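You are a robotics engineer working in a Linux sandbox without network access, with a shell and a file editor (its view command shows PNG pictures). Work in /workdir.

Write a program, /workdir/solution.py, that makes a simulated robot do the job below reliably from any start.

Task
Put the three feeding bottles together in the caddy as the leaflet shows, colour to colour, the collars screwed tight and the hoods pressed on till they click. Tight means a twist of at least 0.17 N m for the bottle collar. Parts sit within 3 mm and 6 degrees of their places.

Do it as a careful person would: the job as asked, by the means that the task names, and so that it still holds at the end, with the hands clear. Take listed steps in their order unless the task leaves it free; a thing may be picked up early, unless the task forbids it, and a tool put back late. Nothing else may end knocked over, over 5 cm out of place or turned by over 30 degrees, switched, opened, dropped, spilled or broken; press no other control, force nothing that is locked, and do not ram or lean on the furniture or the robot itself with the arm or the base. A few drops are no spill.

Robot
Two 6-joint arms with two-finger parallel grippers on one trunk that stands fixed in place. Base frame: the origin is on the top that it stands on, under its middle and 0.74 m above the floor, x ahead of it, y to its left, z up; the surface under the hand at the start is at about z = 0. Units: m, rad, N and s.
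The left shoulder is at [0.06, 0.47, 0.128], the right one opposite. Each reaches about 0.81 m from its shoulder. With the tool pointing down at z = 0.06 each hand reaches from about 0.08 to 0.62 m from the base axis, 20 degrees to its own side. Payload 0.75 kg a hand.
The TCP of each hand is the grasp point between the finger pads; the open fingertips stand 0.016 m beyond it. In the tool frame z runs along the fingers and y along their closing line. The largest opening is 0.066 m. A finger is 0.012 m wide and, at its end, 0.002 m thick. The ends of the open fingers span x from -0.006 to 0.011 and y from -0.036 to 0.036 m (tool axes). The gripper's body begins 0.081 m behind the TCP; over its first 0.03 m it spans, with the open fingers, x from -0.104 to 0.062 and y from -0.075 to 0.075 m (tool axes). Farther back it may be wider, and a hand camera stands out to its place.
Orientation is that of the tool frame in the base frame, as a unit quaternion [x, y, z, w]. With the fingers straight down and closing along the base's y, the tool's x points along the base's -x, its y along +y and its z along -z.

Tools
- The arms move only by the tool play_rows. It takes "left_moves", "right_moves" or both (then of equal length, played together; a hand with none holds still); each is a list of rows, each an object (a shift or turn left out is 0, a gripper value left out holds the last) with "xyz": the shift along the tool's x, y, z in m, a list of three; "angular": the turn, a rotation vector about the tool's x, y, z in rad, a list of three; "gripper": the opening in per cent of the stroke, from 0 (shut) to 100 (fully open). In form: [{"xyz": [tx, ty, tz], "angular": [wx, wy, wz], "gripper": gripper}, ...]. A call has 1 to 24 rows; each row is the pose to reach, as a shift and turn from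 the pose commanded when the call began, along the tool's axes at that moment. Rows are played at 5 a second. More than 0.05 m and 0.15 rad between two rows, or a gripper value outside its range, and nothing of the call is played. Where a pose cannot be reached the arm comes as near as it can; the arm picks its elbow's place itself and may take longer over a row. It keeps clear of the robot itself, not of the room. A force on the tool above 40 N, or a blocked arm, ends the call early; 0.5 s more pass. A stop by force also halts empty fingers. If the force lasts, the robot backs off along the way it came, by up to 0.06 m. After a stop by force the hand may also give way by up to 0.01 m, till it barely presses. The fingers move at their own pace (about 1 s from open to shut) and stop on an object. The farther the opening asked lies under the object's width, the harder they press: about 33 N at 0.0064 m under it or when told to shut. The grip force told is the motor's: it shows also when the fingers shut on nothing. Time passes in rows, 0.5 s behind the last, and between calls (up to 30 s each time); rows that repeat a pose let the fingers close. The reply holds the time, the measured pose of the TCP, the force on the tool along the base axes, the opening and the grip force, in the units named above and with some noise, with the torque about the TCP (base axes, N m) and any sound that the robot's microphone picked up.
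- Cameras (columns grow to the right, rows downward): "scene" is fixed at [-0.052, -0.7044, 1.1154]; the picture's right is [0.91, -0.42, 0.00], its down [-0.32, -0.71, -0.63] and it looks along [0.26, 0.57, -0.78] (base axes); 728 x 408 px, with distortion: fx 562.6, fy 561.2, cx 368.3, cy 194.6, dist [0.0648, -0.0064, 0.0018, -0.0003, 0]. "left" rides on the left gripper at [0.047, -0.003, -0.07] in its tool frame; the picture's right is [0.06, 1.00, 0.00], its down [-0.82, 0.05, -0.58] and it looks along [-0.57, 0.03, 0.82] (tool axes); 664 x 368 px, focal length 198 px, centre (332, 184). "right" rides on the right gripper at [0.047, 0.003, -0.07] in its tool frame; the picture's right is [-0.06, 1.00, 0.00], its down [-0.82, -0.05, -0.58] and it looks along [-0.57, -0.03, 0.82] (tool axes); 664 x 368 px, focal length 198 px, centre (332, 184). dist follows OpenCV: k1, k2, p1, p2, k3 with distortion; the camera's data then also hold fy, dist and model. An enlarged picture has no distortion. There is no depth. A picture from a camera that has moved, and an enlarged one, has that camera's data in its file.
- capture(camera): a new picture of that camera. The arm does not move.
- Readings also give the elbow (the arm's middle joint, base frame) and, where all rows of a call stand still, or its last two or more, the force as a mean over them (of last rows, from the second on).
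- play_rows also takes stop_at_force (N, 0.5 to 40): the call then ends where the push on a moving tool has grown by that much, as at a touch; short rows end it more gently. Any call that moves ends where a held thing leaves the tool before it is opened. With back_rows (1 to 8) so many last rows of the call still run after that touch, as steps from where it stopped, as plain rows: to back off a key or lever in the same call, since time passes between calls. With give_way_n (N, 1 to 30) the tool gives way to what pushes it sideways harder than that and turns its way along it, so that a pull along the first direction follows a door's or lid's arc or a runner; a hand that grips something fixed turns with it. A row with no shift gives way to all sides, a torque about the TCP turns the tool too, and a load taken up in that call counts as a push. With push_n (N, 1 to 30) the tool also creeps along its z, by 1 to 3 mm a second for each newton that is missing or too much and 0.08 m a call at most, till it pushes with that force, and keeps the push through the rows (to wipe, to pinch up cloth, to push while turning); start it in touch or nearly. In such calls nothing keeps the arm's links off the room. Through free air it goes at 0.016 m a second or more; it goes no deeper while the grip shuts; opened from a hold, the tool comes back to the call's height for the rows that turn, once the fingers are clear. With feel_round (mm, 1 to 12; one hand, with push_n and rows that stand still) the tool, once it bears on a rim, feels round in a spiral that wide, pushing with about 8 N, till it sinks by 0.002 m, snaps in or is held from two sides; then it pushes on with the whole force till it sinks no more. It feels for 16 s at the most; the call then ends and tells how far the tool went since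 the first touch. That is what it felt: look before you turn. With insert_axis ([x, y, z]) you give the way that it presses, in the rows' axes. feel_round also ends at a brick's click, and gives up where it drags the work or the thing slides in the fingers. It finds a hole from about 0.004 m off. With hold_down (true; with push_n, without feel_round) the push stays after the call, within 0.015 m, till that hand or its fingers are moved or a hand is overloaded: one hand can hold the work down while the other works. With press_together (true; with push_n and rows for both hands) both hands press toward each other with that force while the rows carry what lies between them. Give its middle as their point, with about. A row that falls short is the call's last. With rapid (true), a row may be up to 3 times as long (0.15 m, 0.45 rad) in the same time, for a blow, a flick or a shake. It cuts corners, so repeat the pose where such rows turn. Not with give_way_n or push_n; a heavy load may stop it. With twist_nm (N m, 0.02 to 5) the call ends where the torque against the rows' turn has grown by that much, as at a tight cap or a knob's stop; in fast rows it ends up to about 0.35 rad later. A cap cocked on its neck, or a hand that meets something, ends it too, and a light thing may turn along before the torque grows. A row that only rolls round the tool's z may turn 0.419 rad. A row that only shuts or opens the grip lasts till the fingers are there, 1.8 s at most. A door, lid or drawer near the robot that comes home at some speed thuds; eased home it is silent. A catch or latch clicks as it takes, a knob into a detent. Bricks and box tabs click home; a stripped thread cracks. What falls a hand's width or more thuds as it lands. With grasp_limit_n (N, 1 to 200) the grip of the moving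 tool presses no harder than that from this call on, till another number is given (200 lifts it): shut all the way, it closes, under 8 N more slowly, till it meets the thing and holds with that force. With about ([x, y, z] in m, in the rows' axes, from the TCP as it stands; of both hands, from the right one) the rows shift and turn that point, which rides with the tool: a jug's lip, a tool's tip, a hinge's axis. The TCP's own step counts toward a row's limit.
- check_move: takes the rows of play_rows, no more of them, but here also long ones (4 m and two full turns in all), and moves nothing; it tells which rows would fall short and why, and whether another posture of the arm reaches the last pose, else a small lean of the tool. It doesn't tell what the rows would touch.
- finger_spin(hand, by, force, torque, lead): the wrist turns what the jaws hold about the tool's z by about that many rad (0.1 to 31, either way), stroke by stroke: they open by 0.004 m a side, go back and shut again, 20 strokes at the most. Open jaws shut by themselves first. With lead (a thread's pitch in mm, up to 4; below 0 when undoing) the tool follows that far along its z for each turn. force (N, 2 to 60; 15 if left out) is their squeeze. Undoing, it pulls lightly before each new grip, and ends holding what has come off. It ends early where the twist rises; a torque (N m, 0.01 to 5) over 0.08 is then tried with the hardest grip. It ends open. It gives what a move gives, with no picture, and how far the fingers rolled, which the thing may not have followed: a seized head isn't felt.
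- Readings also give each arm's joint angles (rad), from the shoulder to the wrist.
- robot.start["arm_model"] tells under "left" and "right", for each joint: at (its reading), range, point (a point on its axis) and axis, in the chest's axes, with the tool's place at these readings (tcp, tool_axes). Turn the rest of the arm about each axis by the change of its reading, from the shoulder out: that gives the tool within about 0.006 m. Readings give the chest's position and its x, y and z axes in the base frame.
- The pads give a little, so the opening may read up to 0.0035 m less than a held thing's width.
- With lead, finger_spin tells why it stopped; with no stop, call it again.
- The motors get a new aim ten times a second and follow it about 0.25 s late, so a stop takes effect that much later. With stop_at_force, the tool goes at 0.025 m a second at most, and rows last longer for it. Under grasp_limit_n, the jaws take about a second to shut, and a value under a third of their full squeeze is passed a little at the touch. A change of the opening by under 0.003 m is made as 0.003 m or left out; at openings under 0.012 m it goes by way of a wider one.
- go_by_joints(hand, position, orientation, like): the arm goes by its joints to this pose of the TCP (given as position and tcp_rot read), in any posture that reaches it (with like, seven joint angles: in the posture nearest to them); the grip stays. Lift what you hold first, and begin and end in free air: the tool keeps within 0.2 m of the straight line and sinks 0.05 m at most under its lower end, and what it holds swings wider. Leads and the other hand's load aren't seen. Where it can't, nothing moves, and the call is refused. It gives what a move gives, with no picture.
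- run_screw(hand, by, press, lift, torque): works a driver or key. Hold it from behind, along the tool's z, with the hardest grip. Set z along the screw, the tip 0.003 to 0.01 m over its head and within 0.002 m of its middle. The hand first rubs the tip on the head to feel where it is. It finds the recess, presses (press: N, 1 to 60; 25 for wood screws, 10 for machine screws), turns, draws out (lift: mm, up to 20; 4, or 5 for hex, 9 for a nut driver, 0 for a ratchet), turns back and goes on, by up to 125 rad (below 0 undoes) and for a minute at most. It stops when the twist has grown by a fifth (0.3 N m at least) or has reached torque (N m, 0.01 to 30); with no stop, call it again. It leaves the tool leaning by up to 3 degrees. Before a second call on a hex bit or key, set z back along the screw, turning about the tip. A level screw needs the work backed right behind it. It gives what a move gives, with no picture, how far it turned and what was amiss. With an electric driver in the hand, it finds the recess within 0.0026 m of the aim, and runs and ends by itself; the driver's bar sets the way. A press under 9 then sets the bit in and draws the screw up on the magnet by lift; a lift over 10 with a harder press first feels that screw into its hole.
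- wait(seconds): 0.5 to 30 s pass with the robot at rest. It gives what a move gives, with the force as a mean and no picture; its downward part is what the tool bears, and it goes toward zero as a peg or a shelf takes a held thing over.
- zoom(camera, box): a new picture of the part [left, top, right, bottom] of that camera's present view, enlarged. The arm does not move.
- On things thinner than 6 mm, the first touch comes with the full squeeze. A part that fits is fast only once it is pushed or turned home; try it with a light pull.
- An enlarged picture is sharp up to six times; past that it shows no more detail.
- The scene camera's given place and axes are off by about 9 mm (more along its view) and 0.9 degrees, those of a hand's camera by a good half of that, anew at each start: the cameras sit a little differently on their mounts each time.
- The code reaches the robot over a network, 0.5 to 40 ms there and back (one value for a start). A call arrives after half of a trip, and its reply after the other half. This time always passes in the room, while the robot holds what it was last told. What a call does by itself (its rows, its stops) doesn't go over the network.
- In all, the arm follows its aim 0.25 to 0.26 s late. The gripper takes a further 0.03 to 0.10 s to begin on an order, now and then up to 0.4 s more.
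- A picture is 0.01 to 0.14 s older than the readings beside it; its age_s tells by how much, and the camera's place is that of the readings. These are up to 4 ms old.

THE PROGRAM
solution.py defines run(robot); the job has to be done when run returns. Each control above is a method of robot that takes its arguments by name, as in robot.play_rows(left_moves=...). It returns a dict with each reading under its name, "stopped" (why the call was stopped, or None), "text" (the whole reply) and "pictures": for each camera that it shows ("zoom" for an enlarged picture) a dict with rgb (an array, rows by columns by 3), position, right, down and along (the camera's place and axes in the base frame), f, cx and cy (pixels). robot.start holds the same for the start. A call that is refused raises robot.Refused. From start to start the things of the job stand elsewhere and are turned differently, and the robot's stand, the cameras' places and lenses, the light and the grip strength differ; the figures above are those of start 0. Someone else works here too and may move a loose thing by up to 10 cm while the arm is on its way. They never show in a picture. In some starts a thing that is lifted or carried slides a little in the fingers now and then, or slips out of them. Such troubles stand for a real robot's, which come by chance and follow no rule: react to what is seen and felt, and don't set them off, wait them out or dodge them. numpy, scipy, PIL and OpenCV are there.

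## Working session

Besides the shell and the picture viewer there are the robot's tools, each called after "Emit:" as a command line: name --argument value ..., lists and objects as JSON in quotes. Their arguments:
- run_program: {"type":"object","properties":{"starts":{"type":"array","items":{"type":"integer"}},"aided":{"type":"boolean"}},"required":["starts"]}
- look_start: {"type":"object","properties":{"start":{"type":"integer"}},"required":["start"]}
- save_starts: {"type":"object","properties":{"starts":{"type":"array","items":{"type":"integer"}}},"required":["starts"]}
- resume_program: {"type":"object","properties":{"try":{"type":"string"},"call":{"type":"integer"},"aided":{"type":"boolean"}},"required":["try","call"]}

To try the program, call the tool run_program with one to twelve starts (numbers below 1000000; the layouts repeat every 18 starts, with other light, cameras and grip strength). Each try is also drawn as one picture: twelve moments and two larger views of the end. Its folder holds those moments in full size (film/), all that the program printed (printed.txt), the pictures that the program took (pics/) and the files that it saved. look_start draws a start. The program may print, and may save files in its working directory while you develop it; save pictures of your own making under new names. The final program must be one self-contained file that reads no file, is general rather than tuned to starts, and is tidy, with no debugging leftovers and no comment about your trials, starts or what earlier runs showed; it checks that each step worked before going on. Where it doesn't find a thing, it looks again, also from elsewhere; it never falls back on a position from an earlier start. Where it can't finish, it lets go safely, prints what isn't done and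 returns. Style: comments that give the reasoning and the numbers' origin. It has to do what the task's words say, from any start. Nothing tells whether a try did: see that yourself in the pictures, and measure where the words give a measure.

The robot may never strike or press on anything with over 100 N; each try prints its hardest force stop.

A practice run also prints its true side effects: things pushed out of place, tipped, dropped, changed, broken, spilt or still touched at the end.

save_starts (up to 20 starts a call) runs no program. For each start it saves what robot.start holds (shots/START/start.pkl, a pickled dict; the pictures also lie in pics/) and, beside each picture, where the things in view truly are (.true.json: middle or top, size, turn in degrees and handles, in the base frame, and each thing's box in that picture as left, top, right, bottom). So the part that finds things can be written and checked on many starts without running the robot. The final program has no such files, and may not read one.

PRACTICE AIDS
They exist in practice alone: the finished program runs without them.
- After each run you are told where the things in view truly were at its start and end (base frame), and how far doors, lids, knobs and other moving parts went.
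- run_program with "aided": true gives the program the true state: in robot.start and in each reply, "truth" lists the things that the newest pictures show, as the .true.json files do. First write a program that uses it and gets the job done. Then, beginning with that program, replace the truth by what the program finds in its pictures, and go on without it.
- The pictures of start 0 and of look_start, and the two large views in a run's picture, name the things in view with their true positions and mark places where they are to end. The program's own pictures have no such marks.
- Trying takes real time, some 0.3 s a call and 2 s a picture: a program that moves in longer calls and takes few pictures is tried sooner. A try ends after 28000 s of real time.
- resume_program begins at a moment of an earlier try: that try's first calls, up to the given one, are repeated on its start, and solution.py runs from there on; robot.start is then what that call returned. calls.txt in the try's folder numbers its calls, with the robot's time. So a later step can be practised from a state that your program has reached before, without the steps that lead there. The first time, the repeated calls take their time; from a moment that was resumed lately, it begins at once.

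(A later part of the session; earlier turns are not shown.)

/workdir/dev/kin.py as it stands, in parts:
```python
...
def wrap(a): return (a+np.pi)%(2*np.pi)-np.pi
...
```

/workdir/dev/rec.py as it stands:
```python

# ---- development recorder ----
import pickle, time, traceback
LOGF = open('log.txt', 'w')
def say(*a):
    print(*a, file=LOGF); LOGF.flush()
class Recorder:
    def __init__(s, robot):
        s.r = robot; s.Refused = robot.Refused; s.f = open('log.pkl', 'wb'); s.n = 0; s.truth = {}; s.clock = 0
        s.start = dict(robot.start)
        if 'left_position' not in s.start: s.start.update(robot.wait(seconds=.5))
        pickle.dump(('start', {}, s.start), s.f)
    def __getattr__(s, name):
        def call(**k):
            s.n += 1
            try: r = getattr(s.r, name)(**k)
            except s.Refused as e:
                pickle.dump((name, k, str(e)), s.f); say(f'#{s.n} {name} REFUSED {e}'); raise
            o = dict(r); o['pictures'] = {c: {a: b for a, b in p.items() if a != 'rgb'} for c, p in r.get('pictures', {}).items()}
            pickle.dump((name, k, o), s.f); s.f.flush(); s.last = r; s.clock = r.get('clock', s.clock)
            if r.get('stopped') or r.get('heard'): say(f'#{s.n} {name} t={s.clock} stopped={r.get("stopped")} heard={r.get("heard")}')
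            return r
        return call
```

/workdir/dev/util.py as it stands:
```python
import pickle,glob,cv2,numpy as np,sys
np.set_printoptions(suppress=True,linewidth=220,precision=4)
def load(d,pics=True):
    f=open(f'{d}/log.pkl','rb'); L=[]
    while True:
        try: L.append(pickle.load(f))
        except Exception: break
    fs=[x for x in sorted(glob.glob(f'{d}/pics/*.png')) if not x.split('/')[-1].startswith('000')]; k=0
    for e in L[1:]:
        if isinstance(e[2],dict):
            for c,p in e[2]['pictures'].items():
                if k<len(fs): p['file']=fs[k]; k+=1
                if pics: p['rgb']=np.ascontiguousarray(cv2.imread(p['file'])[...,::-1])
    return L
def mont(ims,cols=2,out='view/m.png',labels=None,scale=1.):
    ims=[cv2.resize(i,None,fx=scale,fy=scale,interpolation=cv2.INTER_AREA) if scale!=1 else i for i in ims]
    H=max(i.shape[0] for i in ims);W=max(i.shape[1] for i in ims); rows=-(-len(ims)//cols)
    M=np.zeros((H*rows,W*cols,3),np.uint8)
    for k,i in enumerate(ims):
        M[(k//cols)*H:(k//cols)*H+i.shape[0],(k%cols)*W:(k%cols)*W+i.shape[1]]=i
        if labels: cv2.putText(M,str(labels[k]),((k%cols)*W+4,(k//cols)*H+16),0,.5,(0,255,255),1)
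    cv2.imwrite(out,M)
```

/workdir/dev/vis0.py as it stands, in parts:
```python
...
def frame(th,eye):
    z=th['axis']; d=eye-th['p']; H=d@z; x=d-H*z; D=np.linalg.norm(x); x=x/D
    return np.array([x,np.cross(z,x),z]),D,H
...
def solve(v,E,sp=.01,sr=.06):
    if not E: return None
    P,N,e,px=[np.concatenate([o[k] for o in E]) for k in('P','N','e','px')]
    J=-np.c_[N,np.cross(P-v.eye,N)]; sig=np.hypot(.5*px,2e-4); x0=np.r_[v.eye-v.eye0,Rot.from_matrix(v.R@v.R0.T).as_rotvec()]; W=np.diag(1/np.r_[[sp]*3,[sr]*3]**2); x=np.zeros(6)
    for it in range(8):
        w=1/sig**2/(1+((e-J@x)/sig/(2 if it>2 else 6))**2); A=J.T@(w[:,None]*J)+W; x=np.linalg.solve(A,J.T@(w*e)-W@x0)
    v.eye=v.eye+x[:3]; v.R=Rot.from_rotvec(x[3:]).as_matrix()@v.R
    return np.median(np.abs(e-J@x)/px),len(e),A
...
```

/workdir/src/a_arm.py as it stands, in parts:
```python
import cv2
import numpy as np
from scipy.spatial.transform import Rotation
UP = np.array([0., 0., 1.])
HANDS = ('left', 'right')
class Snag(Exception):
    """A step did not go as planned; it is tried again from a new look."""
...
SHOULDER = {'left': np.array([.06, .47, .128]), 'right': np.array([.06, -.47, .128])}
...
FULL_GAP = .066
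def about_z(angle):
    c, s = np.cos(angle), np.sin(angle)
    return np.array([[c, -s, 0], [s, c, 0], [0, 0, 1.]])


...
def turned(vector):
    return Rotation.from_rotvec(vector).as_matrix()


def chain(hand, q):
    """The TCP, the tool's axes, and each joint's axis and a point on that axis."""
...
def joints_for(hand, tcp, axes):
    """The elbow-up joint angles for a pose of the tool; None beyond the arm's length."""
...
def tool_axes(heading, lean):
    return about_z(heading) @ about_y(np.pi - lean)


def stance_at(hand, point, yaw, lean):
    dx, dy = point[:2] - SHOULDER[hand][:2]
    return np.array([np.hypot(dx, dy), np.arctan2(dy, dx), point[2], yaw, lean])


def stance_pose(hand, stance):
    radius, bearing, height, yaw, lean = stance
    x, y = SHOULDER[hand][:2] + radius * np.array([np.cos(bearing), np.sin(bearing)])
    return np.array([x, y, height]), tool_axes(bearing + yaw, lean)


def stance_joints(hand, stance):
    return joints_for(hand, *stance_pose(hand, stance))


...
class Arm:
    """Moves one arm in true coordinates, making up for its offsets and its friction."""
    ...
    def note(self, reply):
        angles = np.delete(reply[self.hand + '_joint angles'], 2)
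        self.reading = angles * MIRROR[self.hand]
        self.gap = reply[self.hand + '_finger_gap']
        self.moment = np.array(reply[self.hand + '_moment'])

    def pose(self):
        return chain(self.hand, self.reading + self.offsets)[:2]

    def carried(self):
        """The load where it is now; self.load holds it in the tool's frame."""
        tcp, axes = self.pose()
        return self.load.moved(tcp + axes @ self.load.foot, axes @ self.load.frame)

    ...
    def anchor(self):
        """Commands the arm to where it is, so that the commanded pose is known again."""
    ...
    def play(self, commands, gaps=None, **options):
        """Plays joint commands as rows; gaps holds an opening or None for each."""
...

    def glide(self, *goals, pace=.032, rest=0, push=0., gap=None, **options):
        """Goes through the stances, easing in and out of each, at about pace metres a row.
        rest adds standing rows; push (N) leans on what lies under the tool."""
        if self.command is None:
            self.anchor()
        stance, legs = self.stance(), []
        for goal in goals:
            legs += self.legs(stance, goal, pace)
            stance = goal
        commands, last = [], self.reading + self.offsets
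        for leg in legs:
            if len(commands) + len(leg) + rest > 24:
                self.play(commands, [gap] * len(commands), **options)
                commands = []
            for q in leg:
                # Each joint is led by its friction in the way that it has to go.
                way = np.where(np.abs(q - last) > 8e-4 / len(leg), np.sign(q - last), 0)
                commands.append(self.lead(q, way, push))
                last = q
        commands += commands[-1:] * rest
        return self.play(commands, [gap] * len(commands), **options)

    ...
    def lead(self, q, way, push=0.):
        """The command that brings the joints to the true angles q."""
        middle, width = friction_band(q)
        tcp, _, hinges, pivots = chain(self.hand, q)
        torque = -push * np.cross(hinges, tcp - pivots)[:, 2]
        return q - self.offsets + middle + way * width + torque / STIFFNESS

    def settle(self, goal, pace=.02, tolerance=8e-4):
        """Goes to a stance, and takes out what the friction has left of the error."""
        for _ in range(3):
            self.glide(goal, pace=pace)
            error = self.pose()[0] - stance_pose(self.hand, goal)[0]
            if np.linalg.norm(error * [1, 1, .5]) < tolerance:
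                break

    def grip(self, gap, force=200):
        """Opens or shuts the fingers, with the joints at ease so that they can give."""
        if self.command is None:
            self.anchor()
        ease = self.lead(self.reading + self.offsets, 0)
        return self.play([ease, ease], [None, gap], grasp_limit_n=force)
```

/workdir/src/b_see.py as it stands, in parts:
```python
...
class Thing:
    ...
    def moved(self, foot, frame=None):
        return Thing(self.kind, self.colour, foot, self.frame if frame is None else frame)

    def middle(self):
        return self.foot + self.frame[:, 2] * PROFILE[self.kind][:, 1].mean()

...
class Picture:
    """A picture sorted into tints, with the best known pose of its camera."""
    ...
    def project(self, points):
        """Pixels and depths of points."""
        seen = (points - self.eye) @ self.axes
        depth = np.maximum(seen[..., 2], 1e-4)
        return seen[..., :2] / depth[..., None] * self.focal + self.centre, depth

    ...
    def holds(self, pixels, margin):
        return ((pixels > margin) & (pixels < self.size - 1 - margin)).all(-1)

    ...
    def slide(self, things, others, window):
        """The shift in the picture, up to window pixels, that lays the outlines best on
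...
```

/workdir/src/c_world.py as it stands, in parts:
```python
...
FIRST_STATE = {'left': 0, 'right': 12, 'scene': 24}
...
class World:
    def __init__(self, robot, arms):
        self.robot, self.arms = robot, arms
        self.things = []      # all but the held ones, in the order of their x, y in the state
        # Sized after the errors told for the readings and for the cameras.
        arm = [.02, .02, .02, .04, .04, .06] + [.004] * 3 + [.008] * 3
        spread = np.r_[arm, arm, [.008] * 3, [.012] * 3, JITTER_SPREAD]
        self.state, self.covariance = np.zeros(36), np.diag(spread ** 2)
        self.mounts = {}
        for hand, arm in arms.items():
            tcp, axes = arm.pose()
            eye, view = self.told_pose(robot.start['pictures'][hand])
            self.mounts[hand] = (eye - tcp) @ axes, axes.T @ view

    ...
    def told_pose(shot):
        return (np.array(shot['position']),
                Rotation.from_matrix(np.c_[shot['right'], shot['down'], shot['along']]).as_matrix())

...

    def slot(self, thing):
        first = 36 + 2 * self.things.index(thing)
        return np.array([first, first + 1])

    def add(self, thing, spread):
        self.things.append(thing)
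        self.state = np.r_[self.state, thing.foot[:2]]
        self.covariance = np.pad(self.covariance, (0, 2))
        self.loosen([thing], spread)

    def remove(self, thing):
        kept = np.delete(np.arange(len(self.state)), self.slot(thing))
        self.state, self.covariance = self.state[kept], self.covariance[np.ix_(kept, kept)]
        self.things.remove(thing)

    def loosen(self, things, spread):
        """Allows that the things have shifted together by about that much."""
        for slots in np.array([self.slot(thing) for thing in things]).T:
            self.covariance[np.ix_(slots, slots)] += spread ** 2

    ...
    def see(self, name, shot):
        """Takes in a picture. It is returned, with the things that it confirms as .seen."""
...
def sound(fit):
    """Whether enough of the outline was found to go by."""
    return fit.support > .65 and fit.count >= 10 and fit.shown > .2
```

```bash
cd /workdir && cat > src/d_room.py <<'E'


# ---------------------------------------------------------------------------------------
# Keeping clear. The arm is a cloud of balls; all else is an upright post, but the leaflet.
# ---------------------------------------------------------------------------------------
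CRUISE = .225       # at this height of the TCP, any held part passes over all that stands
LOOK_RISE = .07     # from this far over a grip, the part is in view and clear of the fingers
# The leaflet is a card on an easel. Length and slope were measured in pictures.
LEAFLET_LENGTH, LEAFLET_SLOPE = .304, np.array([np.cos(1.065), np.sin(1.065)])
# Posts (x, y, radius, top) of the robot itself: the head's mast, the arms' feet and turrets.
OWN_POSTS = [(0, 0, .045, .4)] + [(*shoulder[:2], radius, top) for shoulder in SHOULDER.values()
                                  for radius, top in ((.1, .04), (.065, .17))]


def grid(*values):
    return np.stack(np.meshgrid(*values, indexing='ij'), -1).reshape(-1, len(values))


def gripper_skin():
    """Points on the open fingers and on the body, in the tool's frame: the told outline,
    with the taper of the fingers as the cameras show it."""
    fingers = []
    for z in np.linspace(.016, -.075, 8):
        back, front, outer = [np.interp(z, [-.065, -.035, .016], sizes) for sizes in (
            (-.035, -.02, -.006), (.035, .03, .011), (.06, .053, .036))]
        fingers.append(grid(np.linspace(back, front, 3), [-outer, -.033, .033, outer], [z]))
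    rail = grid(np.linspace(-.035, .035, 4), np.linspace(-.075, .075, 8), [-.081, -.115])
    box = grid(np.linspace(-.104, .062, 9), np.linspace(-.04, .04, 5), [-.081, -.145])
    camera = grid([.04, .062], [-.025, 0, .025], [-.06])
    return np.vstack(fingers), np.vstack([rail, box, camera])


FINGER_SKIN, BODY_SKIN = gripper_skin()


def find_leaflet(pictures):
    """x, y, yaw and width of the leaflet's front foot: where white paper of that size
    stands out best against what lies round it."""
    along, up = np.linspace(-.45, .45, 8), np.linspace(.05, .95, 6)
    # Each probe: place across and up the card, and the way from there to the inside.
    probes = np.array([(u, v, 0, 1 - 2 * v) for u in along for v in (0, 1)]
                      + [(u, v, -2 * u, 0) for u in (-.5, .5) for v in up]).T

    def best(guesses, margin):
        x, y, yaw, width = guesses.T[..., None]
        sides, score = [], 0
        for step in (margin, -margin):
            across = probes[0] * width + probes[2] * step
            back, z = np.outer(LEAFLET_SLOPE, probes[1] * LEAFLET_LENGTH + probes[3] * step)
            sides.append(np.stack([x + back * np.cos(yaw) - across * np.sin(yaw),
                                   y + back * np.sin(yaw) + across * np.cos(yaw), z + 0 * x], -1))
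        for picture in pictures:
            pixels = picture.project(np.array(sides))[0]
            inner, outer = picture.at(picture.grey, pixels)
            clear = (picture.holds(pixels, 2) & ~picture.at(picture.dark, pixels)).all(0)
            score = score + (np.clip(inner - outer, -20, 50) * clear).sum(1)
        return guesses[np.argmax(score)]

    rough = best(grid(np.arange(.42, .74, .01), np.arange(-.4, .5, .02), [-.07, 0, .07], [.36]), .01)
    steps = np.arange(-2, 3)
    return best(rough + grid(steps * .005, steps * .01, steps * .025, steps * .015), .005)


def within_limits(q):
    """Off the joints' stops, and off the two postures in which the arm cannot be steered:
    the elbow stretched, and the wrist in line with the forearm."""
    return (q is not None and q[1] < 1.17 and .52 < q[2] < 3 and abs(q[3]) < 1.4
            and .25 < q[4] < 2.1 and abs(q[5]) < 2.85)


def raised(hand, stance, height):
    """The stance at that height, drawn in as far as the arm needs to reach it."""
    stance = np.r_[stance[:2], height, stance[3:]]
    while stance[0] > .45 and not within_limits(stance_joints(hand, stance)):
        stance[0] -= .005
    return stance


class Room:
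    """What an arm has to keep clear of just now, leaving out the things it is to touch."""

    def __init__(self, world, *but):
        self.leaflet = world.leaflet
        self.posts = np.array(OWN_POSTS + [(*t.foot[:2], t.radius, t.foot[2] + t.height)
                                           for t in world.things if t not in but])

    def distance(self, points):
        """How far each point is from the nearest post or from the leaflet."""
        beside = np.linalg.norm(points[:, None, :2] - self.posts[:, :2], axis=2) - self.posts[:, 2]
        above = points[:, 2:] - self.posts[:, 3]
        posts = np.where((beside > 0) & (above > 0), np.hypot(beside, above),
                         np.maximum(beside, above))
        x, y, yaw, width = self.leaflet
        back, across, z = ((points - [x, y, 0]) @ about_z(yaw)).T
        leaflet = np.max([z * LEAFLET_SLOPE[0] - back * LEAFLET_SLOPE[1],
                          np.abs(across) - width / 2, z - LEAFLET_LENGTH * LEAFLET_SLOPE[1]], 0)
        return np.minimum(posts.min(1), leaflet - .005)

    def clearance(self, hand, stance, gap, load=None):
        """The least distance from the arm and its load to anything; -1 out of reach."""
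        q = stance_joints(hand, stance)
        if not within_limits(q):
            return -1.
        tcp, axes, _, (shoulder, _, elbow, wrist, _, _) = chain(hand, q)
        skin = [BODY_SKIN, FINGER_SKIN - np.sign(FINGER_SKIN) * [0, (FULL_GAP - gap) / 2, 0]]
        if load:
            angles, heights = grid(np.arange(10) * np.pi / 5, [0, load.height]).T
            rims = np.c_[load.radius * np.cos(angles), load.radius * np.sin(angles), heights]
            skin.append(load.foot + rims @ load.frame.T)
        links = np.vstack([np.linspace(shoulder, elbow, 7)[3:], np.linspace(elbow, wrist, 7)])
        return min(self.distance(tcp + np.vstack(skin) @ axes.T).min(),
                   self.distance(links).min() - .042)

    def along(self, hand, stances, gap, load=None):
        """The least clearance on the way through the stances."""
        return min(self.clearance(hand, stance, gap, load)
                   for start, goal in zip(stances, stances[1:])
                   for stance in np.linspace(start, goal, 12))

    def approach(self, hand, stance_for, gap, load):
        """The best yaw for coming straight down to stance_for(yaw), as (cost, stance).
        A wrist turned aside costs little, and less than 15 mm of room costs much."""
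        best = np.inf, None
        for yaw in sorted(np.arange(-13, 14) * .2, key=abs):
            stance = stance_for(yaw)
            cost = .15 * yaw ** 2 + .6 * abs(yaw * stance[4])
            if cost > best[0] or not within_limits(stance_joints(hand, stance)):
                continue
            low = [stance + [0, 0, rise, 0, 0] for rise in (0, LOOK_RISE / 2, LOOK_RISE)]
            high = raised(hand, stance, CRUISE)
            room = min([self.clearance(hand, s, gap) for s in low]
                       + [self.clearance(hand, s, gap, load) for s in ((low[2] + high) / 2, high)])
            cost += (max(.015 - room, 0) / .005) ** 2
            if room > 0 and cost < best[0]:
                best = cost, stance
        return best
E
cat > src/e_job.py <<'E'


# ---------------------------------------------------------------------------------------
# The job. Heights are those of a part's foot, and follow from the parts' profiles.
# ---------------------------------------------------------------------------------------
ORDER = ('bottle', 'vent', 'teat', 'collar', 'hood')
# width: of the part where it is held. tips: how high over its foot the fingers end, to stay
# off the table and off the bottle's neck. force: the squeeze, light for the soft parts.
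# rim: where the foot meets what it goes into or over. loose: where it is let go.
# seat: where it stands then.
Handling = namedtuple('Handling', 'width tips force rim loose seat')
HANDLING = {'bottle': Handling(.052, .059, 200, .0337, .006, .005),
            'vent': Handling(.037, .018, 200, .117, .102, .097),
            'teat': Handling(.028, .008, 4, .128, .128, .124),
            'collar': Handling(.052, .005, 200, .127, .109, .109),
            'hood': Handling(.051, .007, 10, .131, .122, .12)}
COLLAR_HOME = .105
LEANS = (.25, .12, .37, 0., .5, .6, -.15, -.3)
# Views (x, y, z, heading, lean) from which the left hand sees its half of the table.
VIEWS = ((.17, .22, .30, 0, .1), (.33, .22, .30, 0, .3), (.43, .25, .29, -.3, .35),
         (.38, .38, .28, -1.57, .2))
SIDE = {'left': 1, 'right': -1}


def parked(hand):
    return np.array([.3, .3 * SIDE[hand], .27, 0, 0])


def opening(part):
    return min(2 * part.radius + .016, FULL_GAP)


def as_held(part, lean):
    """An upright part in the frame of a tool that holds it with that lean."""
    axes = tool_axes(0, lean).T
    return part.moved(axes @ -UP * (HANDLING[part.kind].tips + .016 / np.cos(lean)), axes)


def holding(hand, load, foot, yaw):
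    """The stance in which the load stands upright with its foot at that place."""
    lean, tcp = np.arctan2(-load.frame[0, 2], -load.frame[2, 2]), foot
    for _ in range(3):
        tcp = foot - stance_pose(hand, stance_at(hand, tcp, yaw, lean))[1] @ load.foot
    return stance_at(hand, tcp, yaw, lean)


def over(thing, height):
    return np.r_[thing.foot[:2], height]


class Job:
    def __init__(self, robot):
        self.robot = robot
        self.arms = {hand: Arm(robot, hand) for hand in HANDS}
        self.world = World(robot, self.arms)

    # ----- Looking -----

    def look(self, arm):
        picture = self.world.see(arm.hand, self.robot.capture(camera=arm.hand)['pictures'][arm.hand])
        if arm.load:
            self.follow_load(arm, picture)
        return picture

    def look_from_afar(self):
        """The scene camera's view of the table, enlarged, which also takes out its distortion."""
        shot = self.robot.start['pictures']['scene']
        corners = grid([.05, .7], [-.6, .65], [0])
        pixels = Picture(shot, *World.told_pose(shot)).project(corners)[0]
        box = np.r_[np.maximum(pixels.min(0), 0), np.minimum(pixels.max(0), shot['rgb'].shape[1::-1])]
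        reply = self.robot.zoom(camera='scene', box=box.astype(int).tolist())
        return self.world.see('scene', reply['pictures']['zoom'])

    def survey(self, shift=0.):
        """Looks over the whole table with each hand in turn, and then from afar."""
        pictures = []
        for hand, arm in self.arms.items():
            self.park_other(arm)
            self.rise(arm)
            for x, y, z, heading, lean in VIEWS:
                view = stance_at(hand, np.array([x - abs(shift), SIDE[hand] * (y + shift), z]), 0, lean)
                view[3] = SIDE[hand] * heading - view[1]
                arm.glide(view, rest=2, gap=FULL_GAP)
                pictures.append(self.look(arm))
            arm.glide(parked(hand), rest=2)
            pictures.append(self.look(arm))
        self.world.leaflet = find_leaflet(pictures + [self.look_from_afar()])

    def loose(self, kind, colour=None):
        return [t for t in self.world.things
                if t.kind == kind and not t.ring and colour in (None, t.colour)]

    def follow_load(self, arm, picture):
        """Finds the load in the picture, as picture.load, and notes any slide in the fingers."""
        tcp, axes = self.world.tool_in(picture, arm.hand)
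        level = np.c_[np.cross(axes[:, 1], UP), axes[:, 1], UP]
        known = arm.load.moved(tcp + axes @ arm.load.foot, axes @ arm.load.frame)
        fit = picture.fit(known, [], [.002, .001, .002] + [1e-4] * 3 + [.02], level, held=True)
        if not sound(fit) or np.linalg.norm(fit.middle() - known.middle()) > .001:
            # It has slid, and may have swung about the closing line as well.
            fit = picture.fit(known, [], [.015, .002, .01, .015, .1, 1e-4, .03], level,
                              picture.slide([known], [], 25), held=True)
            if not sound(fit):
                raise Snag('the %s does not show in the fingers' % arm.load)
            arm.load = fit.moved((fit.foot - tcp) @ axes, axes.T @ fit.frame)
            known = fit
        picture.load = known

    # ----- Moving about -----

    def rise(self, arm):
        """Goes straight up out of whatever is round the hand, to cruising height."""
        stance = arm.stance()
        if stance[2] < CRUISE - .01:
            high = raised(arm.hand, stance, CRUISE)
            drawn_in = high[0] < stance[0] - .004 and stance[2] + LOOK_RISE < CRUISE
            arm.glide(*[raised(arm.hand, stance, stance[2] + LOOK_RISE)] * drawn_in, high)

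    def park_other(self, arm):
        for other in self.arms.values():
            if other is not arm and abs(other.stance()[1] - parked(other.hand)[1]) > .1:
                self.rise(other)
                other.glide(parked(other.hand))

    def travel(self, arm, goal, gap=None):
        """Crosses to high over the goal: directly, or else drawn in to pass the leaflet."""
        self.park_other(arm)
        self.rise(arm)
        start, end = arm.stance(), raised(arm.hand, goal, CRUISE)
        routes = [[start, end]] + [
            [start] + [np.r_[radius, s[1], CRUISE + .02, s[3:]] for s in (start, end)] + [end]
            for radius in (.45, .33)]
        room = Room(self.world)
        route = max(routes, key=lambda r: min(room.along(arm.hand, r, FULL_GAP, arm.load), .012))
        arm.glide(*route[1:], rest=2, gap=gap)

    # ----- Planning -----

    def way_to(self, hand, load, foot, *but):
        """(cost, stance) of the best way to bring the load to, or take it from, that place."""
        return Room(self.world, *but).approach(
            hand, lambda yaw: holding(hand, load, foot, yaw), opening(load), load)

    def way_into(self, hand, load, ring):
        return self.way_to(hand, load, over(ring, HANDLING[load.kind].loose), ring, *ring.stack)

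    def plan(self, part, destination):
        """(cost, hand, stance) of the best grip on the part. destination(hand, load) tells
        what it costs to set the part down from such a grip."""
        best = np.inf, None, None
        for hand in HANDS:
            for lean in LEANS:
                # A slight lean lets the camera see under the load.
                cost, load = 12 * (lean - LEANS[0]) ** 2, as_held(part, lean)
                if cost < best[0]:
                    taking, stance = self.way_to(hand, load, part.foot, part)
                    cost += taking + 8 * max(stance[0] - .5, 0) if stance is not None else np.inf
                if cost < best[0]:
                    cost += destination(hand, load)[0]
                if cost < best[0]:
                    best = cost, hand, stance
        return best

    def free_spot(self, hands, *but):
        """A place on the table with room round it, in easy reach of these hands."""
        spots = grid(np.arange(.14, .56, .015), np.arange(-.5, .5, .015), [0])
        score = np.minimum(Room(self.world, *but).distance(spots), .1)
        for ring in self.loose('ring'):     # the caddy's plate stands out beyond its rings
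            score = np.minimum(score, np.linalg.norm(spots - ring.foot, axis=1) - .065)
        for hand in hands:
            radius = np.linalg.norm(spots[:, :2] - SHOULDER[hand][:2], axis=1)
            score -= .5 * np.maximum(np.abs(radius - .42) - .12, 0) + .01 * radius
        return spots[np.argmax(score)]

    # ----- Taking and setting down -----

    def take(self, arm, part, stance):
        """Looks at the part from high and from near, grips it, and sees that it is held."""
        rule, planned = HANDLING[part.kind], part.foot.copy()
        load = as_held(part, stance[4])
        self.travel(arm, stance, FULL_GAP)
        for rise in (None, LOOK_RISE):
            if rise:
                arm.glide(stance + [0, 0, rise, 0, 0], rest=2, gap=opening(part))
            picture = self.look(arm)
            if part not in picture.seen and rise and part in self.world.things:
                self.world.remove(part)
            if part not in self.world.things or np.linalg.norm(part.foot - planned) > .012:
                raise Snag('the %s is not where it stood' % part)
            stance = holding(arm.hand, load, part.foot, stance[3])
            ends = [stance, stance + [0, 0, LOOK_RISE, 0, 0]]
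            if Room(self.world, part).along(arm.hand, ends, opening(part)) < -.002:
                raise Snag('something is in the way to the %s' % part)
        arm.settle(stance, tolerance=.002)
        arm.grip(0, rule.force, rest=2)
        if not .65 * rule.width < arm.gap < rule.width + .003:
            raise Snag('the fingers did not get the %s' % part)
        # Standing on the table between the fingers, the part is known to be upright.
        tcp, axes = arm.pose()
        foot = part.foot + axes[:, 1] * ((tcp - part.foot) @ axes[:, 1])
        squash = np.diag([1, min((arm.gap + .002) / rule.width, 1), 1])
        self.world.remove(part)
        arm.load = part.moved((foot - tcp) @ axes, squash @ axes.T)
        picture = self.world.see(arm.hand, self.robot.capture(camera=arm.hand)['pictures'][arm.hand])
        tcp, axes = self.world.tool_in(picture, arm.hand)
        level = np.c_[np.cross(axes[:, 1], UP), axes[:, 1], UP]
        guess = part.moved(foot, axes @ squash @ axes.T)
        fit = picture.fit(guess, [], [.003, .002, .001] + [1e-4] * 3 + [.05], level,
                          picture.slide([guess], [], 10), held=True)
        if not sound(fit):
            raise Snag('the %s does not show in the fingers' % part)
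        arm.load = fit.moved((fit.foot - tcp) @ axes, axes.T @ fit.frame)

    def let_go(self, arm, height):
        """Opens the fingers; the load then stands upright with its foot at that height."""
        part = arm.load.moved(over(arm.carried(), height), np.eye(3))
        arm.grip(opening(part))
        arm.load, part.trust = None, 1
        self.world.add(part, .003)
        return part

    def set_down(self, arm, spot):
        """Stands the load on the table."""
        stance = self.way_to(arm.hand, arm.load, spot)[1]
        if stance is None:
            raise Snag('there is no room to set the %s down' % arm.load)
        self.travel(arm, stance)
        self.look(arm)
        if Room(self.world).distance(spot[None])[0] < arm.load.radius + .005:
            raise Snag('the place for the %s is taken' % arm.load)
        arm.glide(holding(arm.hand, arm.load, spot + UP * .03, stance[3]), rest=2)
        self.look(arm)
        arm.glide(holding(arm.hand, arm.load, spot - UP * .001, stance[3]), pace=.012)
        self.let_go(arm, 0)
        self.rise(arm)

    # ----- Putting together -----

    def line_up(self, arm, base, height, nudge):
        """Inches the load till a swing of the shoulder alone lowers it onto base at that
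        height, and returns that swing. All other joints then rest in their friction, which
        holds them truer than any command does."""
        for attempt in range(7):
            foot = self.look(arm).load.foot
            _, _, hinges, pivots = chain(arm.hand, arm.reading + arm.offsets)
            slopes = np.cross(hinges[:3], foot - pivots[:3]).T
            change = np.linalg.solve(slopes, over(base, height) + nudge - foot)
            if np.linalg.norm(slopes[:2, ::2] @ change[::2]) < 6e-4 + 1e-4 * attempt:
                break
            change[1] -= HOVER / np.linalg.norm(slopes[:, 1])
            arm.inch(np.r_[change, 0, 0, 0] * [1, abs(change[1]) > .006, 1, 1, 1, 1])
        return slopes, change

    def put(self, arm, ring):
        """Lowers the load into or over what the ring holds; where it is held up, lifts it
        and lines it up anew."""
        rule, base = HANDLING[arm.load.kind], (ring.stack or [ring])[-1]
        if arm.load.kind == 'collar':
            base = ring.stack[1]      # the vent marks the neck better than the teat does
        elif arm.load.kind == 'hood':
            base = ring.stack[3]
        stance = self.way_into(arm.hand, arm.load, ring)[1]
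        if stance is None:
            raise Snag('there is no way to the %s' % ring)
        self.travel(arm, stance)
        self.look(arm)
        for nudge in NUDGES:
            arm.glide(holding(arm.hand, arm.load, over(base, rule.rim + HOVER), stance[3]),
                      pace=.02, rest=1, ease=True)
            slopes, change = self.line_up(arm, base, rule.rim, np.r_[nudge, 0])
            depth, start = min(.006, rule.rim - rule.loose), arm.carried().foot[2]
            swing = change[1] + depth / np.linalg.norm(slopes[:, 1])
            arm.inch(np.array([0, swing, 0, 0, 0, 0]))
            if arm.carried().foot[2] > start + slopes[2, 1] * swing + .0035:
                continue
            if rule.rim - depth > rule.loose + .001:
                foot = over(arm.carried(), rule.loose - .001)
                arm.glide(holding(arm.hand, arm.load, foot, stance[3]), pace=.006)
            if arm.carried().foot[2] < rule.loose + .004:
                break
        else:
            raise Snag('the %s does not go in' % arm.load)
        if arm.load.kind == 'hood':
            self.press(arm)
        part = self.let_go(arm, rule.seat)
        part.ring = ring
        ring.stack.append(part)
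        self.world.loosen([t for t in self.world.things if t.ring or t.kind == 'ring'], .001)
        self.world.loosen(ring.stack, .001)
        arm.glide(raised(arm.hand, arm.stance(), CRUISE), rest=2)
        self.look(arm)

    def press(self, arm):
        """Pushes the held hood down, harder step by step, till it clicks."""
        arm.grip(0)
        stance = arm.stance()
        for push in (15, 22, 27, 32):
            reply = arm.lean_on(stance, push)
            if reply.get('heard'):
                break
        arm.lean_on(arm.stance(), 0)

    def tighten(self, ring):
        """Screws the collar down. Pressed into its ring, the bottle holds by friction up to
        about 0.3 N m and then turns along, so the thread cannot be stripped."""
        collar = ring.stack[3]
        arm = min(self.arms.values(), key=lambda a: np.linalg.norm(SHOULDER[a.hand] - ring.foot))
        load = as_held(collar, 0)
        self.travel(arm, holding(arm.hand, load, collar.foot, STROKE / 2), FULL_GAP)
        self.look(arm)
        turn, twists = 0, []
        for stroke in range(8):
            height = max(HANDLING['collar'].seat - turn * PITCH / (2 * np.pi), COLLAR_HOME)
            stance = holding(arm.hand, load, over(collar, height), STROKE / 2)
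            arm.settle(stance, tolerance=.0015)
            arm.grip(0)
            stance = arm.stance()
            arm.lean_on(stance, 23)
            for _ in range(3):
                arm.roll(STROKE / 3)
                turn += STROKE / 3
                twists.append(abs(arm.moment[2]))
                if len(twists) > 2 and min(twists[-3:]) > .25:
                    break
            arm.lean_on(arm.stance(), 0)
            arm.grip(FULL_GAP)
            if min(twists[-3:]) > .25:
                ring.tight = True
                break
            arm.roll(-STROKE, ease=True)
        collar.foot[2] = COLLAR_HOME
        self.world.loosen([t for t in self.world.things if t.ring or t.kind == 'ring'], .001)
        self.world.loosen(ring.stack, .001)
        arm.glide(raised(arm.hand, arm.stance(), CRUISE), rest=2)
        self.look(arm)

    def pairs(self, kind, rings):
        """Which part goes to which ring: by colour, or else in their order from the side."""
        if kind in ('vent', 'teat'):
            parts = sorted(self.loose(kind), key=lambda t: -t.trust)[:len(rings)]
            return list(zip(*[sorted(things, key=lambda t: t.foot[1]) for things in (parts, rings)]))
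        return [(max(self.loose(kind, ring.colour), key=lambda t: t.trust), ring)
                for ring in rings if self.loose(kind, ring.colour)]

    def add_part(self, kind, rings):
        """Brings the part that is easiest to get to its ring, or to where a hand can take it
        on from."""
        pairs = self.pairs(kind, rings)
        if not pairs:
            self.survey(.04)
            raise Snag('no %s is to be seen' % kind)
        plans = [self.plan(part, lambda hand, load: self.way_into(hand, load, ring)) + (part, ring)
                 for part, ring in pairs]
        cost, hand, stance, part, ring = min(plans, key=lambda plan: plan[0])
        if cost > 6:
            spot = self.free_spot(HANDS, part)
            relay = self.plan(part, lambda hand, load: self.way_to(hand, load, spot, part))
            if relay[0] < cost - 3:
                self.take(self.arms[relay[1]], part, relay[2])
                return self.set_down(self.arms[relay[1]], spot)
        if stance is None:
            raise Snag('the %s is out of reach' % part)
        self.take(self.arms[hand], part, stance)
        self.put(self.arms[hand], ring)
        if kind == 'collar':
            self.tighten(ring)

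    def recover(self):
        """Gets both hands empty and up again."""
        for arm in self.arms.values():
            if arm.load and arm.gap < .012:
                arm.load = None
            if arm.load:
                self.rise(arm)
                self.set_down(arm, self.free_spot([arm.hand]))
            elif arm.gap < FULL_GAP - .02:
                arm.grip(.055)
            self.rise(arm)

    def assemble(self):
        self.survey()
        for step, kind in enumerate(ORDER):
            snags = 0
            while snags < 5:
                rings = [ring for ring in self.loose('ring') if len(ring.stack) == step]
                if not rings:
                    break
                try:
                    self.add_part(kind, rings)
                except Snag as snag:
                    print(snag)
                    snags += 1
                    self.recover()
        for arm in self.arms.values():
            self.rise(arm)
            arm.glide(parked(arm.hand))


HOVER = .008
NUDGES = np.array([(0, 0), (0, 0), (1, 0), (-1, 0), (0, 1), (0, -1)]) * .0012
STROKE, PITCH = 3.6, .003


def run(robot):
    Job(robot).assemble()
E
python - <<'E'
import re
p='/workdir/src/a_arm.py'; s=open(p).read()
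s=s.replace("import cv2\n","from collections import namedtuple\n\nimport cv2\n",1)
s=s.replace('''    def glide(self, *goals, pace=.032, rest=0, push=0., gap=None, **options):
        """Goes through the stances, easing in and out of each, at about pace metres a row.
        rest adds standing rows; push (N) leans on what lies under the tool."""
''','''    def glide(self, *goals, pace=.032, rest=0, ease=False, gap=None):
        """Goes through the stances, easing in and out of each, at about pace metres a row.
        rest adds standing rows, and ease one more that takes the lead off the joints."""
''')
s=s.replace('''            if len(commands) + len(leg) + rest > 24:
                self.play(commands, [gap] * len(commands), **options)''','''            if len(commands) + len(leg) + rest + ease > 24:
                self.play(commands, [gap] * len(commands))''')
s=s.replace("commands.append(self.lead(q, way, push))","commands.append(self.lead(q, way))")
s=s.replace('''        commands += commands[-1:] * rest
        return self.play(commands, [gap] * len(commands), **options)''','''        commands += commands[-1:] * rest + [self.lead(last, 0)] * ease
        return self.play(commands, [gap] * len(commands))''')
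s=s[:s.index("    def grip(self")]+'''    def inch(self, change):
        """Turns joints by a little, and leaves all of them at ease."""
        q = self.reading + self.offsets
        way = np.where(np.abs(change) > 6e-4, np.sign(change), 0)
        count = 1 + int(np.abs(change).max() / .012)
        rows = [self.lead(q + change * (i + 1) / count, way) for i in range(count)]
        return self.play(rows + [rows[-1], self.lead(q + change, 0)])

    def lean_on(self, stance, push):
        """Builds up a downward push (N) on what holds the tool at that stance."""
        start = joints_for(self.hand, *self.command)
        goal = self.lead(stance_joints(self.hand, stance), np.array([0, 1, 1, 0, 0, 0]) * (push > 0), push)
        return self.play(list(np.linspace(start, goal, 5)[1:]) + [goal])

    def roll(self, angle, ease=False):
        """Turns the last joint alone; the other commands stay as they are."""
        start = joints_for(self.hand, *self.command)
        count = int(np.ceil(abs(angle) / (.38 if ease else .3)))
        rows = [{'angular': [0, 0, angle * (i + 1) / count]} for i in range(count)]
        reply = self.robot.play_rows(**{self.hand + '_moves': rows})
        self.command = self.command[0], self.command[1] @ about_z(angle)
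        self.note(reply)
        if reply['stopped']:
            self.command = None
            raise Snag('the move was stopped: %s' % reply['stopped'])

    def grip(self, gap, force=200, rest=0):
        """Opens or shuts the fingers, with the joints at ease so that they can give."""
        if self.command is None:
            self.anchor()
        ease = self.lead(self.reading + self.offsets, 0)
        return self.play([ease] * (2 + rest), [None] + [gap] * (1 + rest), grasp_limit_n=force)
'''
open(p,'w').write(s)
p='/workdir/src/c_world.py'; s=open(p).read()
s=s.replace('''        self.mounts = {}
''','''        self.leaflet = None   # x, y, yaw and width of its front foot
        self.mounts = {}
''')
s=s.replace('''    def slot(self, thing):''','''    def tool_in(self, picture, hand):
        """The TCP and the tool's axes that go with the pose of that hand's picture."""
        errors = self.state[FIRST_STATE[hand] + 6:FIRST_STATE[hand] + 12]
        place, turn = self.mounts[hand]
        axes = picture.axes @ (turned(errors[3:]) @ turn).T
        return picture.eye - axes @ (place + errors[:3]), axes

    def slot(self, thing):''')
open(p,'w').write(s)
E
cat > dev/t_plan.py <<'E'
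exec(open('dev/t_survey.py').read().split("if __name__")[0])
for f in('d_room','e_job'): exec(open(f'src/{f}.py').read())
for d in sys.argv[1:]:
    W=survey(d); t0=time.process_time(); W.leaflet=find_leaflet([p for n,s,p in W.pics]); print('leaflet',W.leaflet,time.process_time()-t0)
    J=Job.__new__(Job); J.world=W; J.arms=W.arms
    for step,kind in enumerate(ORDER):
        while True:
            rings=[r for r in J.loose('ring') if len(r.stack)==step]
            if not rings: break
            t0=time.process_time()
            plans=[J.plan(part,lambda h,l:J.way_into(h,l,ring))+(part,ring) for part,ring in J.pairs(kind,rings)]
            cost,hand,stance,part,ring=min(plans,key=lambda p:p[0])
            print(f'  {part} {part.foot[:2].round(2)} -> {ring.foot[:2].round(2)} cost {cost:.1f} {hand} {stance} {time.process_time()-t0:.1f}s')
            if cost>6:
                spot=J.free_spot(HANDS,part); relay=J.plan(part,lambda h,l:J.way_to(h,l,spot,part)); print('     relay',spot,relay)
                if relay[0]<cost-3: part.foot=spot; continue
            part.foot=over(ring,HANDLING[kind].seat); part.ring=ring; ring.stack.append(part)
E
timeout 500 python dev/t_plan.py runs/015_start0 runs/015_start16 runs/015_start4
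```

```text
0 12.4s 12/12 11/16 8/16 14/16 4/15 5/15 10/16 12/16 10/16 15/17 4/17 4/17 18/18 err [4.8 6.8] false [] missing [] weak ['orange bottle']
      [5, 4, -1, -11, -26, 89, -5, 2, 5, 3, -3, 1, -20, -3, 6, 20, 0, -22, 1, 0, -4, -7, -16, 0] sd [2.5, 3.2, 6.3, 1.5, 5.3, 8.3, 0.8, 0.7, 1.5, 1.4, 1.5, 7.9]
leaflet [0.63  0.2   0.05  0.375] 0.6939082400000007
  orange bottle [0.14 0.21] -> [0.36 0.12] cost 0.0 left [ 0.2729 -1.2862  0.0755  0.      0.25  ] 0.1s
  green bottle [0.31 0.47] -> [0.36 0.22] cost 0.0 left [0.2454 0.007  0.0755 0.     0.25  ] 0.3s
  purple bottle [0.24 0.21] -> [0.36 0.03] cost 0.2 left [ 0.3131 -0.9696  0.0751  0.      0.12  ] 0.2s
  vent [0.48 0.33] -> [0.36 0.03] cost 0.0 left [ 0.4446 -0.3242  0.0345  0.      0.25  ] 0.1s
  vent [0.54 0.41] -> [0.36 0.12] cost 0.0 left [ 0.4831 -0.1187  0.0345  0.      0.25  ] 0.1s
  vent [0.31 0.57] -> [0.36 0.22] cost 0.0 left [0.2686 0.3803 0.0345 0.     0.25  ] 0.0s
  teat [0.26 0.32] -> [0.36 0.22] cost 0.0 left [ 0.2548 -0.6441  0.0245  0.      0.25  ] 1.2s
  teat [ 0.44 -0.23] -> [0.36 0.03] cost 0.2 right [0.4527 0.5631 0.0252 0.     0.37  ] 0.9s
  teat [0.45 0.14] -> [0.36 0.12] cost 0.9 left [ 0.5151 -0.6978  0.0252 -1.4     0.37  ] 0.7s
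  green collar [0.23 0.  ] -> [0.36 0.22] cost 0.0 left [ 0.4985 -1.2167  0.0215  0.      0.25  ] 0.3s
  purple collar [ 0.51 -0.25] -> [0.36 0.03] cost 0.0 right [0.506  0.4601 0.0215 0.     0.25  ] 0.3s
  orange collar [ 0.54 -0.15] -> [0.36 0.12] cost inf None None 0.2s
     relay [0.14 0.04 0.  ] (np.float64(0.6190486146468763), 'right', array([0.5729, 0.5837, 0.0215, 0.    , 0.25  ]))
  orange collar [0.14 0.04] -> [0.36 0.12] cost 0.1 left [ 0.4374 -1.3869  0.0215  0.      0.25  ] 0.1s
  purple hood [ 0.36 -0.33] -> [0.36 0.03] cost 0.2 right [0.3281 0.4391 0.0242 0.     0.37  ] 0.5s
  green hood [0.53 0.07] -> [0.36 0.22] cost 1.0 left [ 0.62   -0.7022  0.0235  0.      0.25  ] 0.2s
  orange hood [ 0.34 -0.21] -> [0.36 0.12] cost inf None None 0.2s
     relay [0.14 0.04 0.  ] (np.float64(0.03600000000000001), 'right', array([0.386 , 0.7489, 0.0235, 0.    , 0.25  ]))
  orange hood [0.14 0.04] -> [0.36 0.12] cost 0.0 left [ 0.4374 -1.3869  0.0235  0.      0.25  ] 0.0s
16 11.4s 12/12 10/15 10/17 18/18 5/18 6/18 10/18 9/18 9/18 16/18 2/18 2/18 16/18 err [3.8 4.3] false [] missing [] weak ['vent']
      [25, -5, 10, -44, 16, -13, 0, -3, -6, 8, -1, 0, -8, -1, 9, 17, 15, 15, -5, -3, 4, 9, -3, 1] sd [2.7, 3.1, 6.7, 1.5, 5.4, 8.3, 0.7, 0.7, 1.6, 1.4, 1.5, 7.9]
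leaflet [ 0.615  0.08  -0.02   0.375] 0.7665996230000012
  purple bottle [0.37 0.29] -> [0.16 0.15] cost 0.0 left [ 0.357  -0.5385  0.0755  0.      0.25  ] 0.1s
  green bottle [0.28 0.39] -> [0.31 0.04] cost 0.0 left [ 0.229  -0.3388  0.0755  0.      0.25  ] 0.3s
  orange bottle [0.24 0.3 ] -> [0.24 0.09] cost 0.2 left [ 0.2472 -0.7323  0.0751  0.      0.12  ] 0.3s
  vent [0.48 0.23] -> [0.31 0.04] cost 0.0 left [ 0.484  -0.5292  0.0345  0.      0.25  ] 0.1s
  vent [0.47 0.4 ] -> [0.16 0.15] cost 0.0 left [ 0.4159 -0.1788  0.0345  0.      0.25  ] 0.1s
  vent [0.57 0.35] -> [0.24 0.09] cost 0.2 left [ 0.5215 -0.2277  0.0345  0.      0.25  ] 0.0s
  teat [ 0.3  -0.16] -> [0.31 0.04] cost 0.0 right [0.3937 0.9017 0.0245 0.     0.25  ] 0.3s
  teat [0.46 0.1 ] -> [0.24 0.09] cost 0.4 left [ 0.5438 -0.74    0.0245  0.      0.25  ] 0.2s
  teat [0.53 0.11] -> [0.16 0.15] cost 0.8 left [ 0.5975 -0.6522  0.0245  0.      0.25  ] 0.1s
  green collar [ 0.43 -0.35] -> [0.31 0.04] cost 0.0 right [0.391  0.3239 0.0215 0.     0.25  ] 0.6s
  orange collar [0.44 0.  ] -> [0.24 0.09] cost 0.9 left [ 0.6022 -0.8947  0.0215  0.      0.25  ] 0.4s
  purple collar [ 0.59 -0.18] -> [0.16 0.15] cost 1.7 right [0.6086 0.4989 0.0232 0.     0.5   ] 0.2s
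  green hood [ 0.22 -0.25] -> [0.31 0.04] cost 0.0 right [0.2737 0.9294 0.0235 0.     0.25  ] 0.3s
  purple hood [ 0.54 -0.42] -> [0.16 0.15] cost 1.1 right [0.4801 0.0994 0.0252 0.     0.5   ] 0.3s
  orange hood [0.55 0.01] -> [0.24 0.09] cost 2.5 left [ 0.6728 -0.7491  0.0252  0.      0.5   ] 0.2s
4 12.7s 10/10 12/16 7/16 13/17 3/17 3/17 13/17 8/17 6/17 15/17 3/17 3/17 18/18 err [2.8 4.1] false [] missing [] weak ['green hood']
      [20, 0, 0, -30, -3, -38, 8, 3, -12, 1, 5, -1, -5, -2, -6, 23, -7, 5, 5, 2, -2, -5, -6, 0] sd [2.7, 3.4, 6.8, 1.6, 5.4, 8.4, 0.8, 0.8, 1.6, 1.5, 1.6, 7.9]
leaflet [0.545 0.18  0.05  0.39 ] 0.7104034990000017
  purple bottle [0.3  0.54] -> [0.3  0.06] cost 0.0 left [0.2485 0.2969 0.0755 0.     0.25  ] 0.4s
  orange bottle [0.14 0.34] -> [0.3  0.16] cost 0.2 left [ 0.1541 -1.0216  0.0751  0.      0.12  ] 0.3s
  green bottle [0.43 0.08] -> [0.31 0.25] cost 0.3 left [ 0.5406 -0.8164  0.0755  0.      0.25  ] 0.0s
  vent [0.44 0.3 ] -> [0.3  0.06] cost 0.0 left [ 0.4132 -0.4212  0.0345  0.      0.25  ] 0.1s
  vent [0.33 0.38] -> [0.3  0.16] cost 0.0 left [ 0.2842 -0.3242  0.0345  0.      0.25  ] 0.0s
  vent [0.5  0.45] -> [0.31 0.25] cost 0.0 left [ 0.4359 -0.0364  0.0345  0.      0.25  ] 0.0s
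  teat [0.19 0.13] -> [0.31 0.25] cost 0.0 left [ 0.3629 -1.2156  0.0245  0.      0.25  ] 0.3s
  teat [ 0.19 -0.03] -> [0.3  0.06] cost 0.1 left [ 0.5169 -1.3214  0.0245  0.      0.25  ] 0.5s
  teat [ 0.42 -0.01] -> [0.3  0.16] cost 0.8 left [ 0.595  -0.9296  0.0245 -0.2     0.25  ] 0.4s
  purple collar [ 0.39 -0.24] -> [0.3  0.06] cost 0.0 right [0.4046 0.6055 0.0215 0.     0.25  ] 0.6s
  green collar [ 0.34 -0.12] -> [0.31 0.25] cost 2.0 left [ 0.6518 -1.1243  0.0232  0.      0.5   ] 0.5s
  orange collar [ 0.56 -0.11] -> [0.3  0.16] cost inf None None 0.2s
     relay [ 0.155 -0.065  0.   ] (np.float64(0.9720963265097934), 'right', array([0.6172, 0.6232, 0.0215, 0.    , 0.25  ]))
  orange collar [ 0.16 -0.06] -> [0.3  0.16] cost 0.4 left [ 0.5434 -1.3951  0.0215  0.      0.25  ] 0.1s
  purple hood [ 0.21 -0.27] -> [0.3  0.06] cost 0.2 right [0.2527 0.9394 0.0242 0.     0.37  ] 2.5s
  green hood [0.1  0.05] -> [0.31 0.25] cost 1.1 left [ 0.4213 -1.4752  0.0252  0.      0.5   ] 2.0s
  orange hood [ 0.49 -0.28] -> [0.3  0.16] cost inf None None 0.3s
     relay [ 0.14 -0.05  0.  ] (np.float64(0.0), 'right', array([0.4666, 0.4109, 0.0235, 0.    , 0.25  ]))
  orange hood [ 0.14 -0.05] -> [0.3  0.16] cost 0.3 left [ 0.5261 -1.4181  0.0235 -0.2     0.25  ] 0.2s
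```

```bash
cd /workdir && cat > dev/wrap.py <<'E'

# ---- development wrapper ----
def _f(v,k=1e3,n=1): return '['+' '.join(f'{x*k:.{n}f}' for x in np.ravel(v))+']'
def _true(rob,kind,near):
    best=None
    for t in getattr(rob,'last',{}).get('truth',[]) or []:
        k=t['name'].split()[-1]; cs=[np.array(t['centre'])]
        if k=='caddy':
            a=np.radians(t['yaw']); k='ring'; cs=[cs[0]+i*.095*np.array([np.cos(a),np.sin(a),0]) for i in(-1,0,1)]
        for c in cs:
            if k==kind:
                p=np.r_[c[:2],t['foot_top_z'][0]]; d=np.linalg.norm(p-near)
                if best is None or d<best[0]: best=(d,p,t)
    return best
def _wrap(cls,name,before=None,after=None):
    f=getattr(cls,name)
    def g(s,*a,**k):
        pre=before(s,*a,**k) if before else None
        try: r=f(s,*a,**k)
        except Snag as e:
            if not getattr(e,'said',0): say(f'#{s.robot.n} SNAG in {name}: {e}'); e.said=1
            raise
        if after: after(s,r,pre,*a,**k)
        return r
    setattr(cls,name,g)
def _head(name):
    def b(s,*a,**k): say(f'#{s.robot.n} t={s.robot.clock} {name.upper()}',*[x.hand if isinstance(x,Arm) else f'{x}{_f(x.foot,1,3)}' if isinstance(x,Thing) else _f(x,1,2) if isinstance(x,np.ndarray) else x for x in a])
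    return b
for _n in('take','put','set_down','tighten','press','recover','survey')+tuple(n for n in ('search','stand_up','check_seat') if hasattr(Job,n)): _wrap(Job,_n,_head(_n))
def _look(s,pic,pre,arm,*a,**k):
    o=f'  #{s.robot.n} look z={arm.pose()[0][2]:.3f} seen {len(pic.seen)}/{len(s.world.things)}'
    L=getattr(pic,'load',None)
    if L is not None:
        o+=f' gap {arm.gap:.4f} load {_f(arm.load.foot)} tilt {_f(L.frame[:2,2],57.3)} z={L.foot[2]*1e3:.1f}'
        t=_true(s.robot,L.kind,L.foot)
        ts=[x for x in s.world.things if x.ring or x.kind=='ring']; b=min(ts,key=lambda x:np.linalg.norm((x.foot-L.foot)*[1,1,.001])) if ts else None
        if b is not None and np.linalg.norm((b.foot-L.foot)[:2])<.02:
            b=(( b.ring or b).stack or [b])[-1]; o+=f' off {_f((L.foot-b.foot)[:2])} {b.kind} {"seen" if b in pic.seen else "unseen"}'
            tb=_true(s.robot,b.kind,b.foot)
            if t and tb: o+=f' TRUE off {_f((t[1]-tb[1])[:2],n=0)}'
        if t: o+=f' TRUE z={t[1][2]*1e3:.0f} tilt {t[2]["tilt"]} err {_f(L.foot-t[1],n=0)}'
    else:
        tcp=arm.pose()[0]
        for x in s.world.things:
            if np.linalg.norm((x.foot-tcp)[:2])<.025:
                t=_true(s.robot,x.kind,x.foot); o+=f' | {x.kind}{"" if x in pic.seen else " UNSEEN"}'+(f' T{_f(t[1],n=0)} y{t[2]["yaw"]:.0f} t{t[2]["tilt"]} e{_f(x.foot-t[1],n=0)}' if t else '')
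    say(o)
_wrap(Job,'look',None,_look)
def _inch(s,r,pre,change): say(f'  #{s.robot.n} inch {_f(change[:3])} got {_f(s.reading-pre)} F {r[s.hand+"_wrist_force"]}')
_wrap(Arm,'inch',lambda s,*a:s.reading.copy(),_inch)
def _rep(name):
    def a(s,r,pre,*x,**k): L=s.robot.last; say(f'  #{s.robot.n} {name} {x[-1] if x and np.isscalar(x[-1]) else ""} p {_f(s.pose()[0])} gap {s.gap} F {L[s.hand+"_wrist_force"]} M {L[s.hand+"_moment"]}')
    return a
for _n in('grip','lean_on','roll'): _wrap(Arm,_n,None,_rep(_n))
def _lg(s,arm,*a): say(f'  #{s.robot.n} release at {_f(arm.carried().foot)}')
_wrap(Job,'let_go',_lg)
_run=run
def run(robot):
    rec=Recorder(robot); t0=time.time()
    try: _run(rec)
    except BaseException: say(traceback.format_exc()); raise
    finally: say('END',rec.n,'calls',rec.clock,'s; real',round(time.time()-t0),'cpu',round(time.process_time()))
E
cat > dev/mk.sh <<'E'
#!/bin/bash
cd /workdir; cat src/[a-z]_*.py dev/rec.py dev/wrap.py "$@" > solution.py; python -m py_compile solution.py && wc -l src/[a-z]_*.py | tail -1
E
chmod +x dev/mk.sh; dev/mk.sh
```

```text
 1319 total
```

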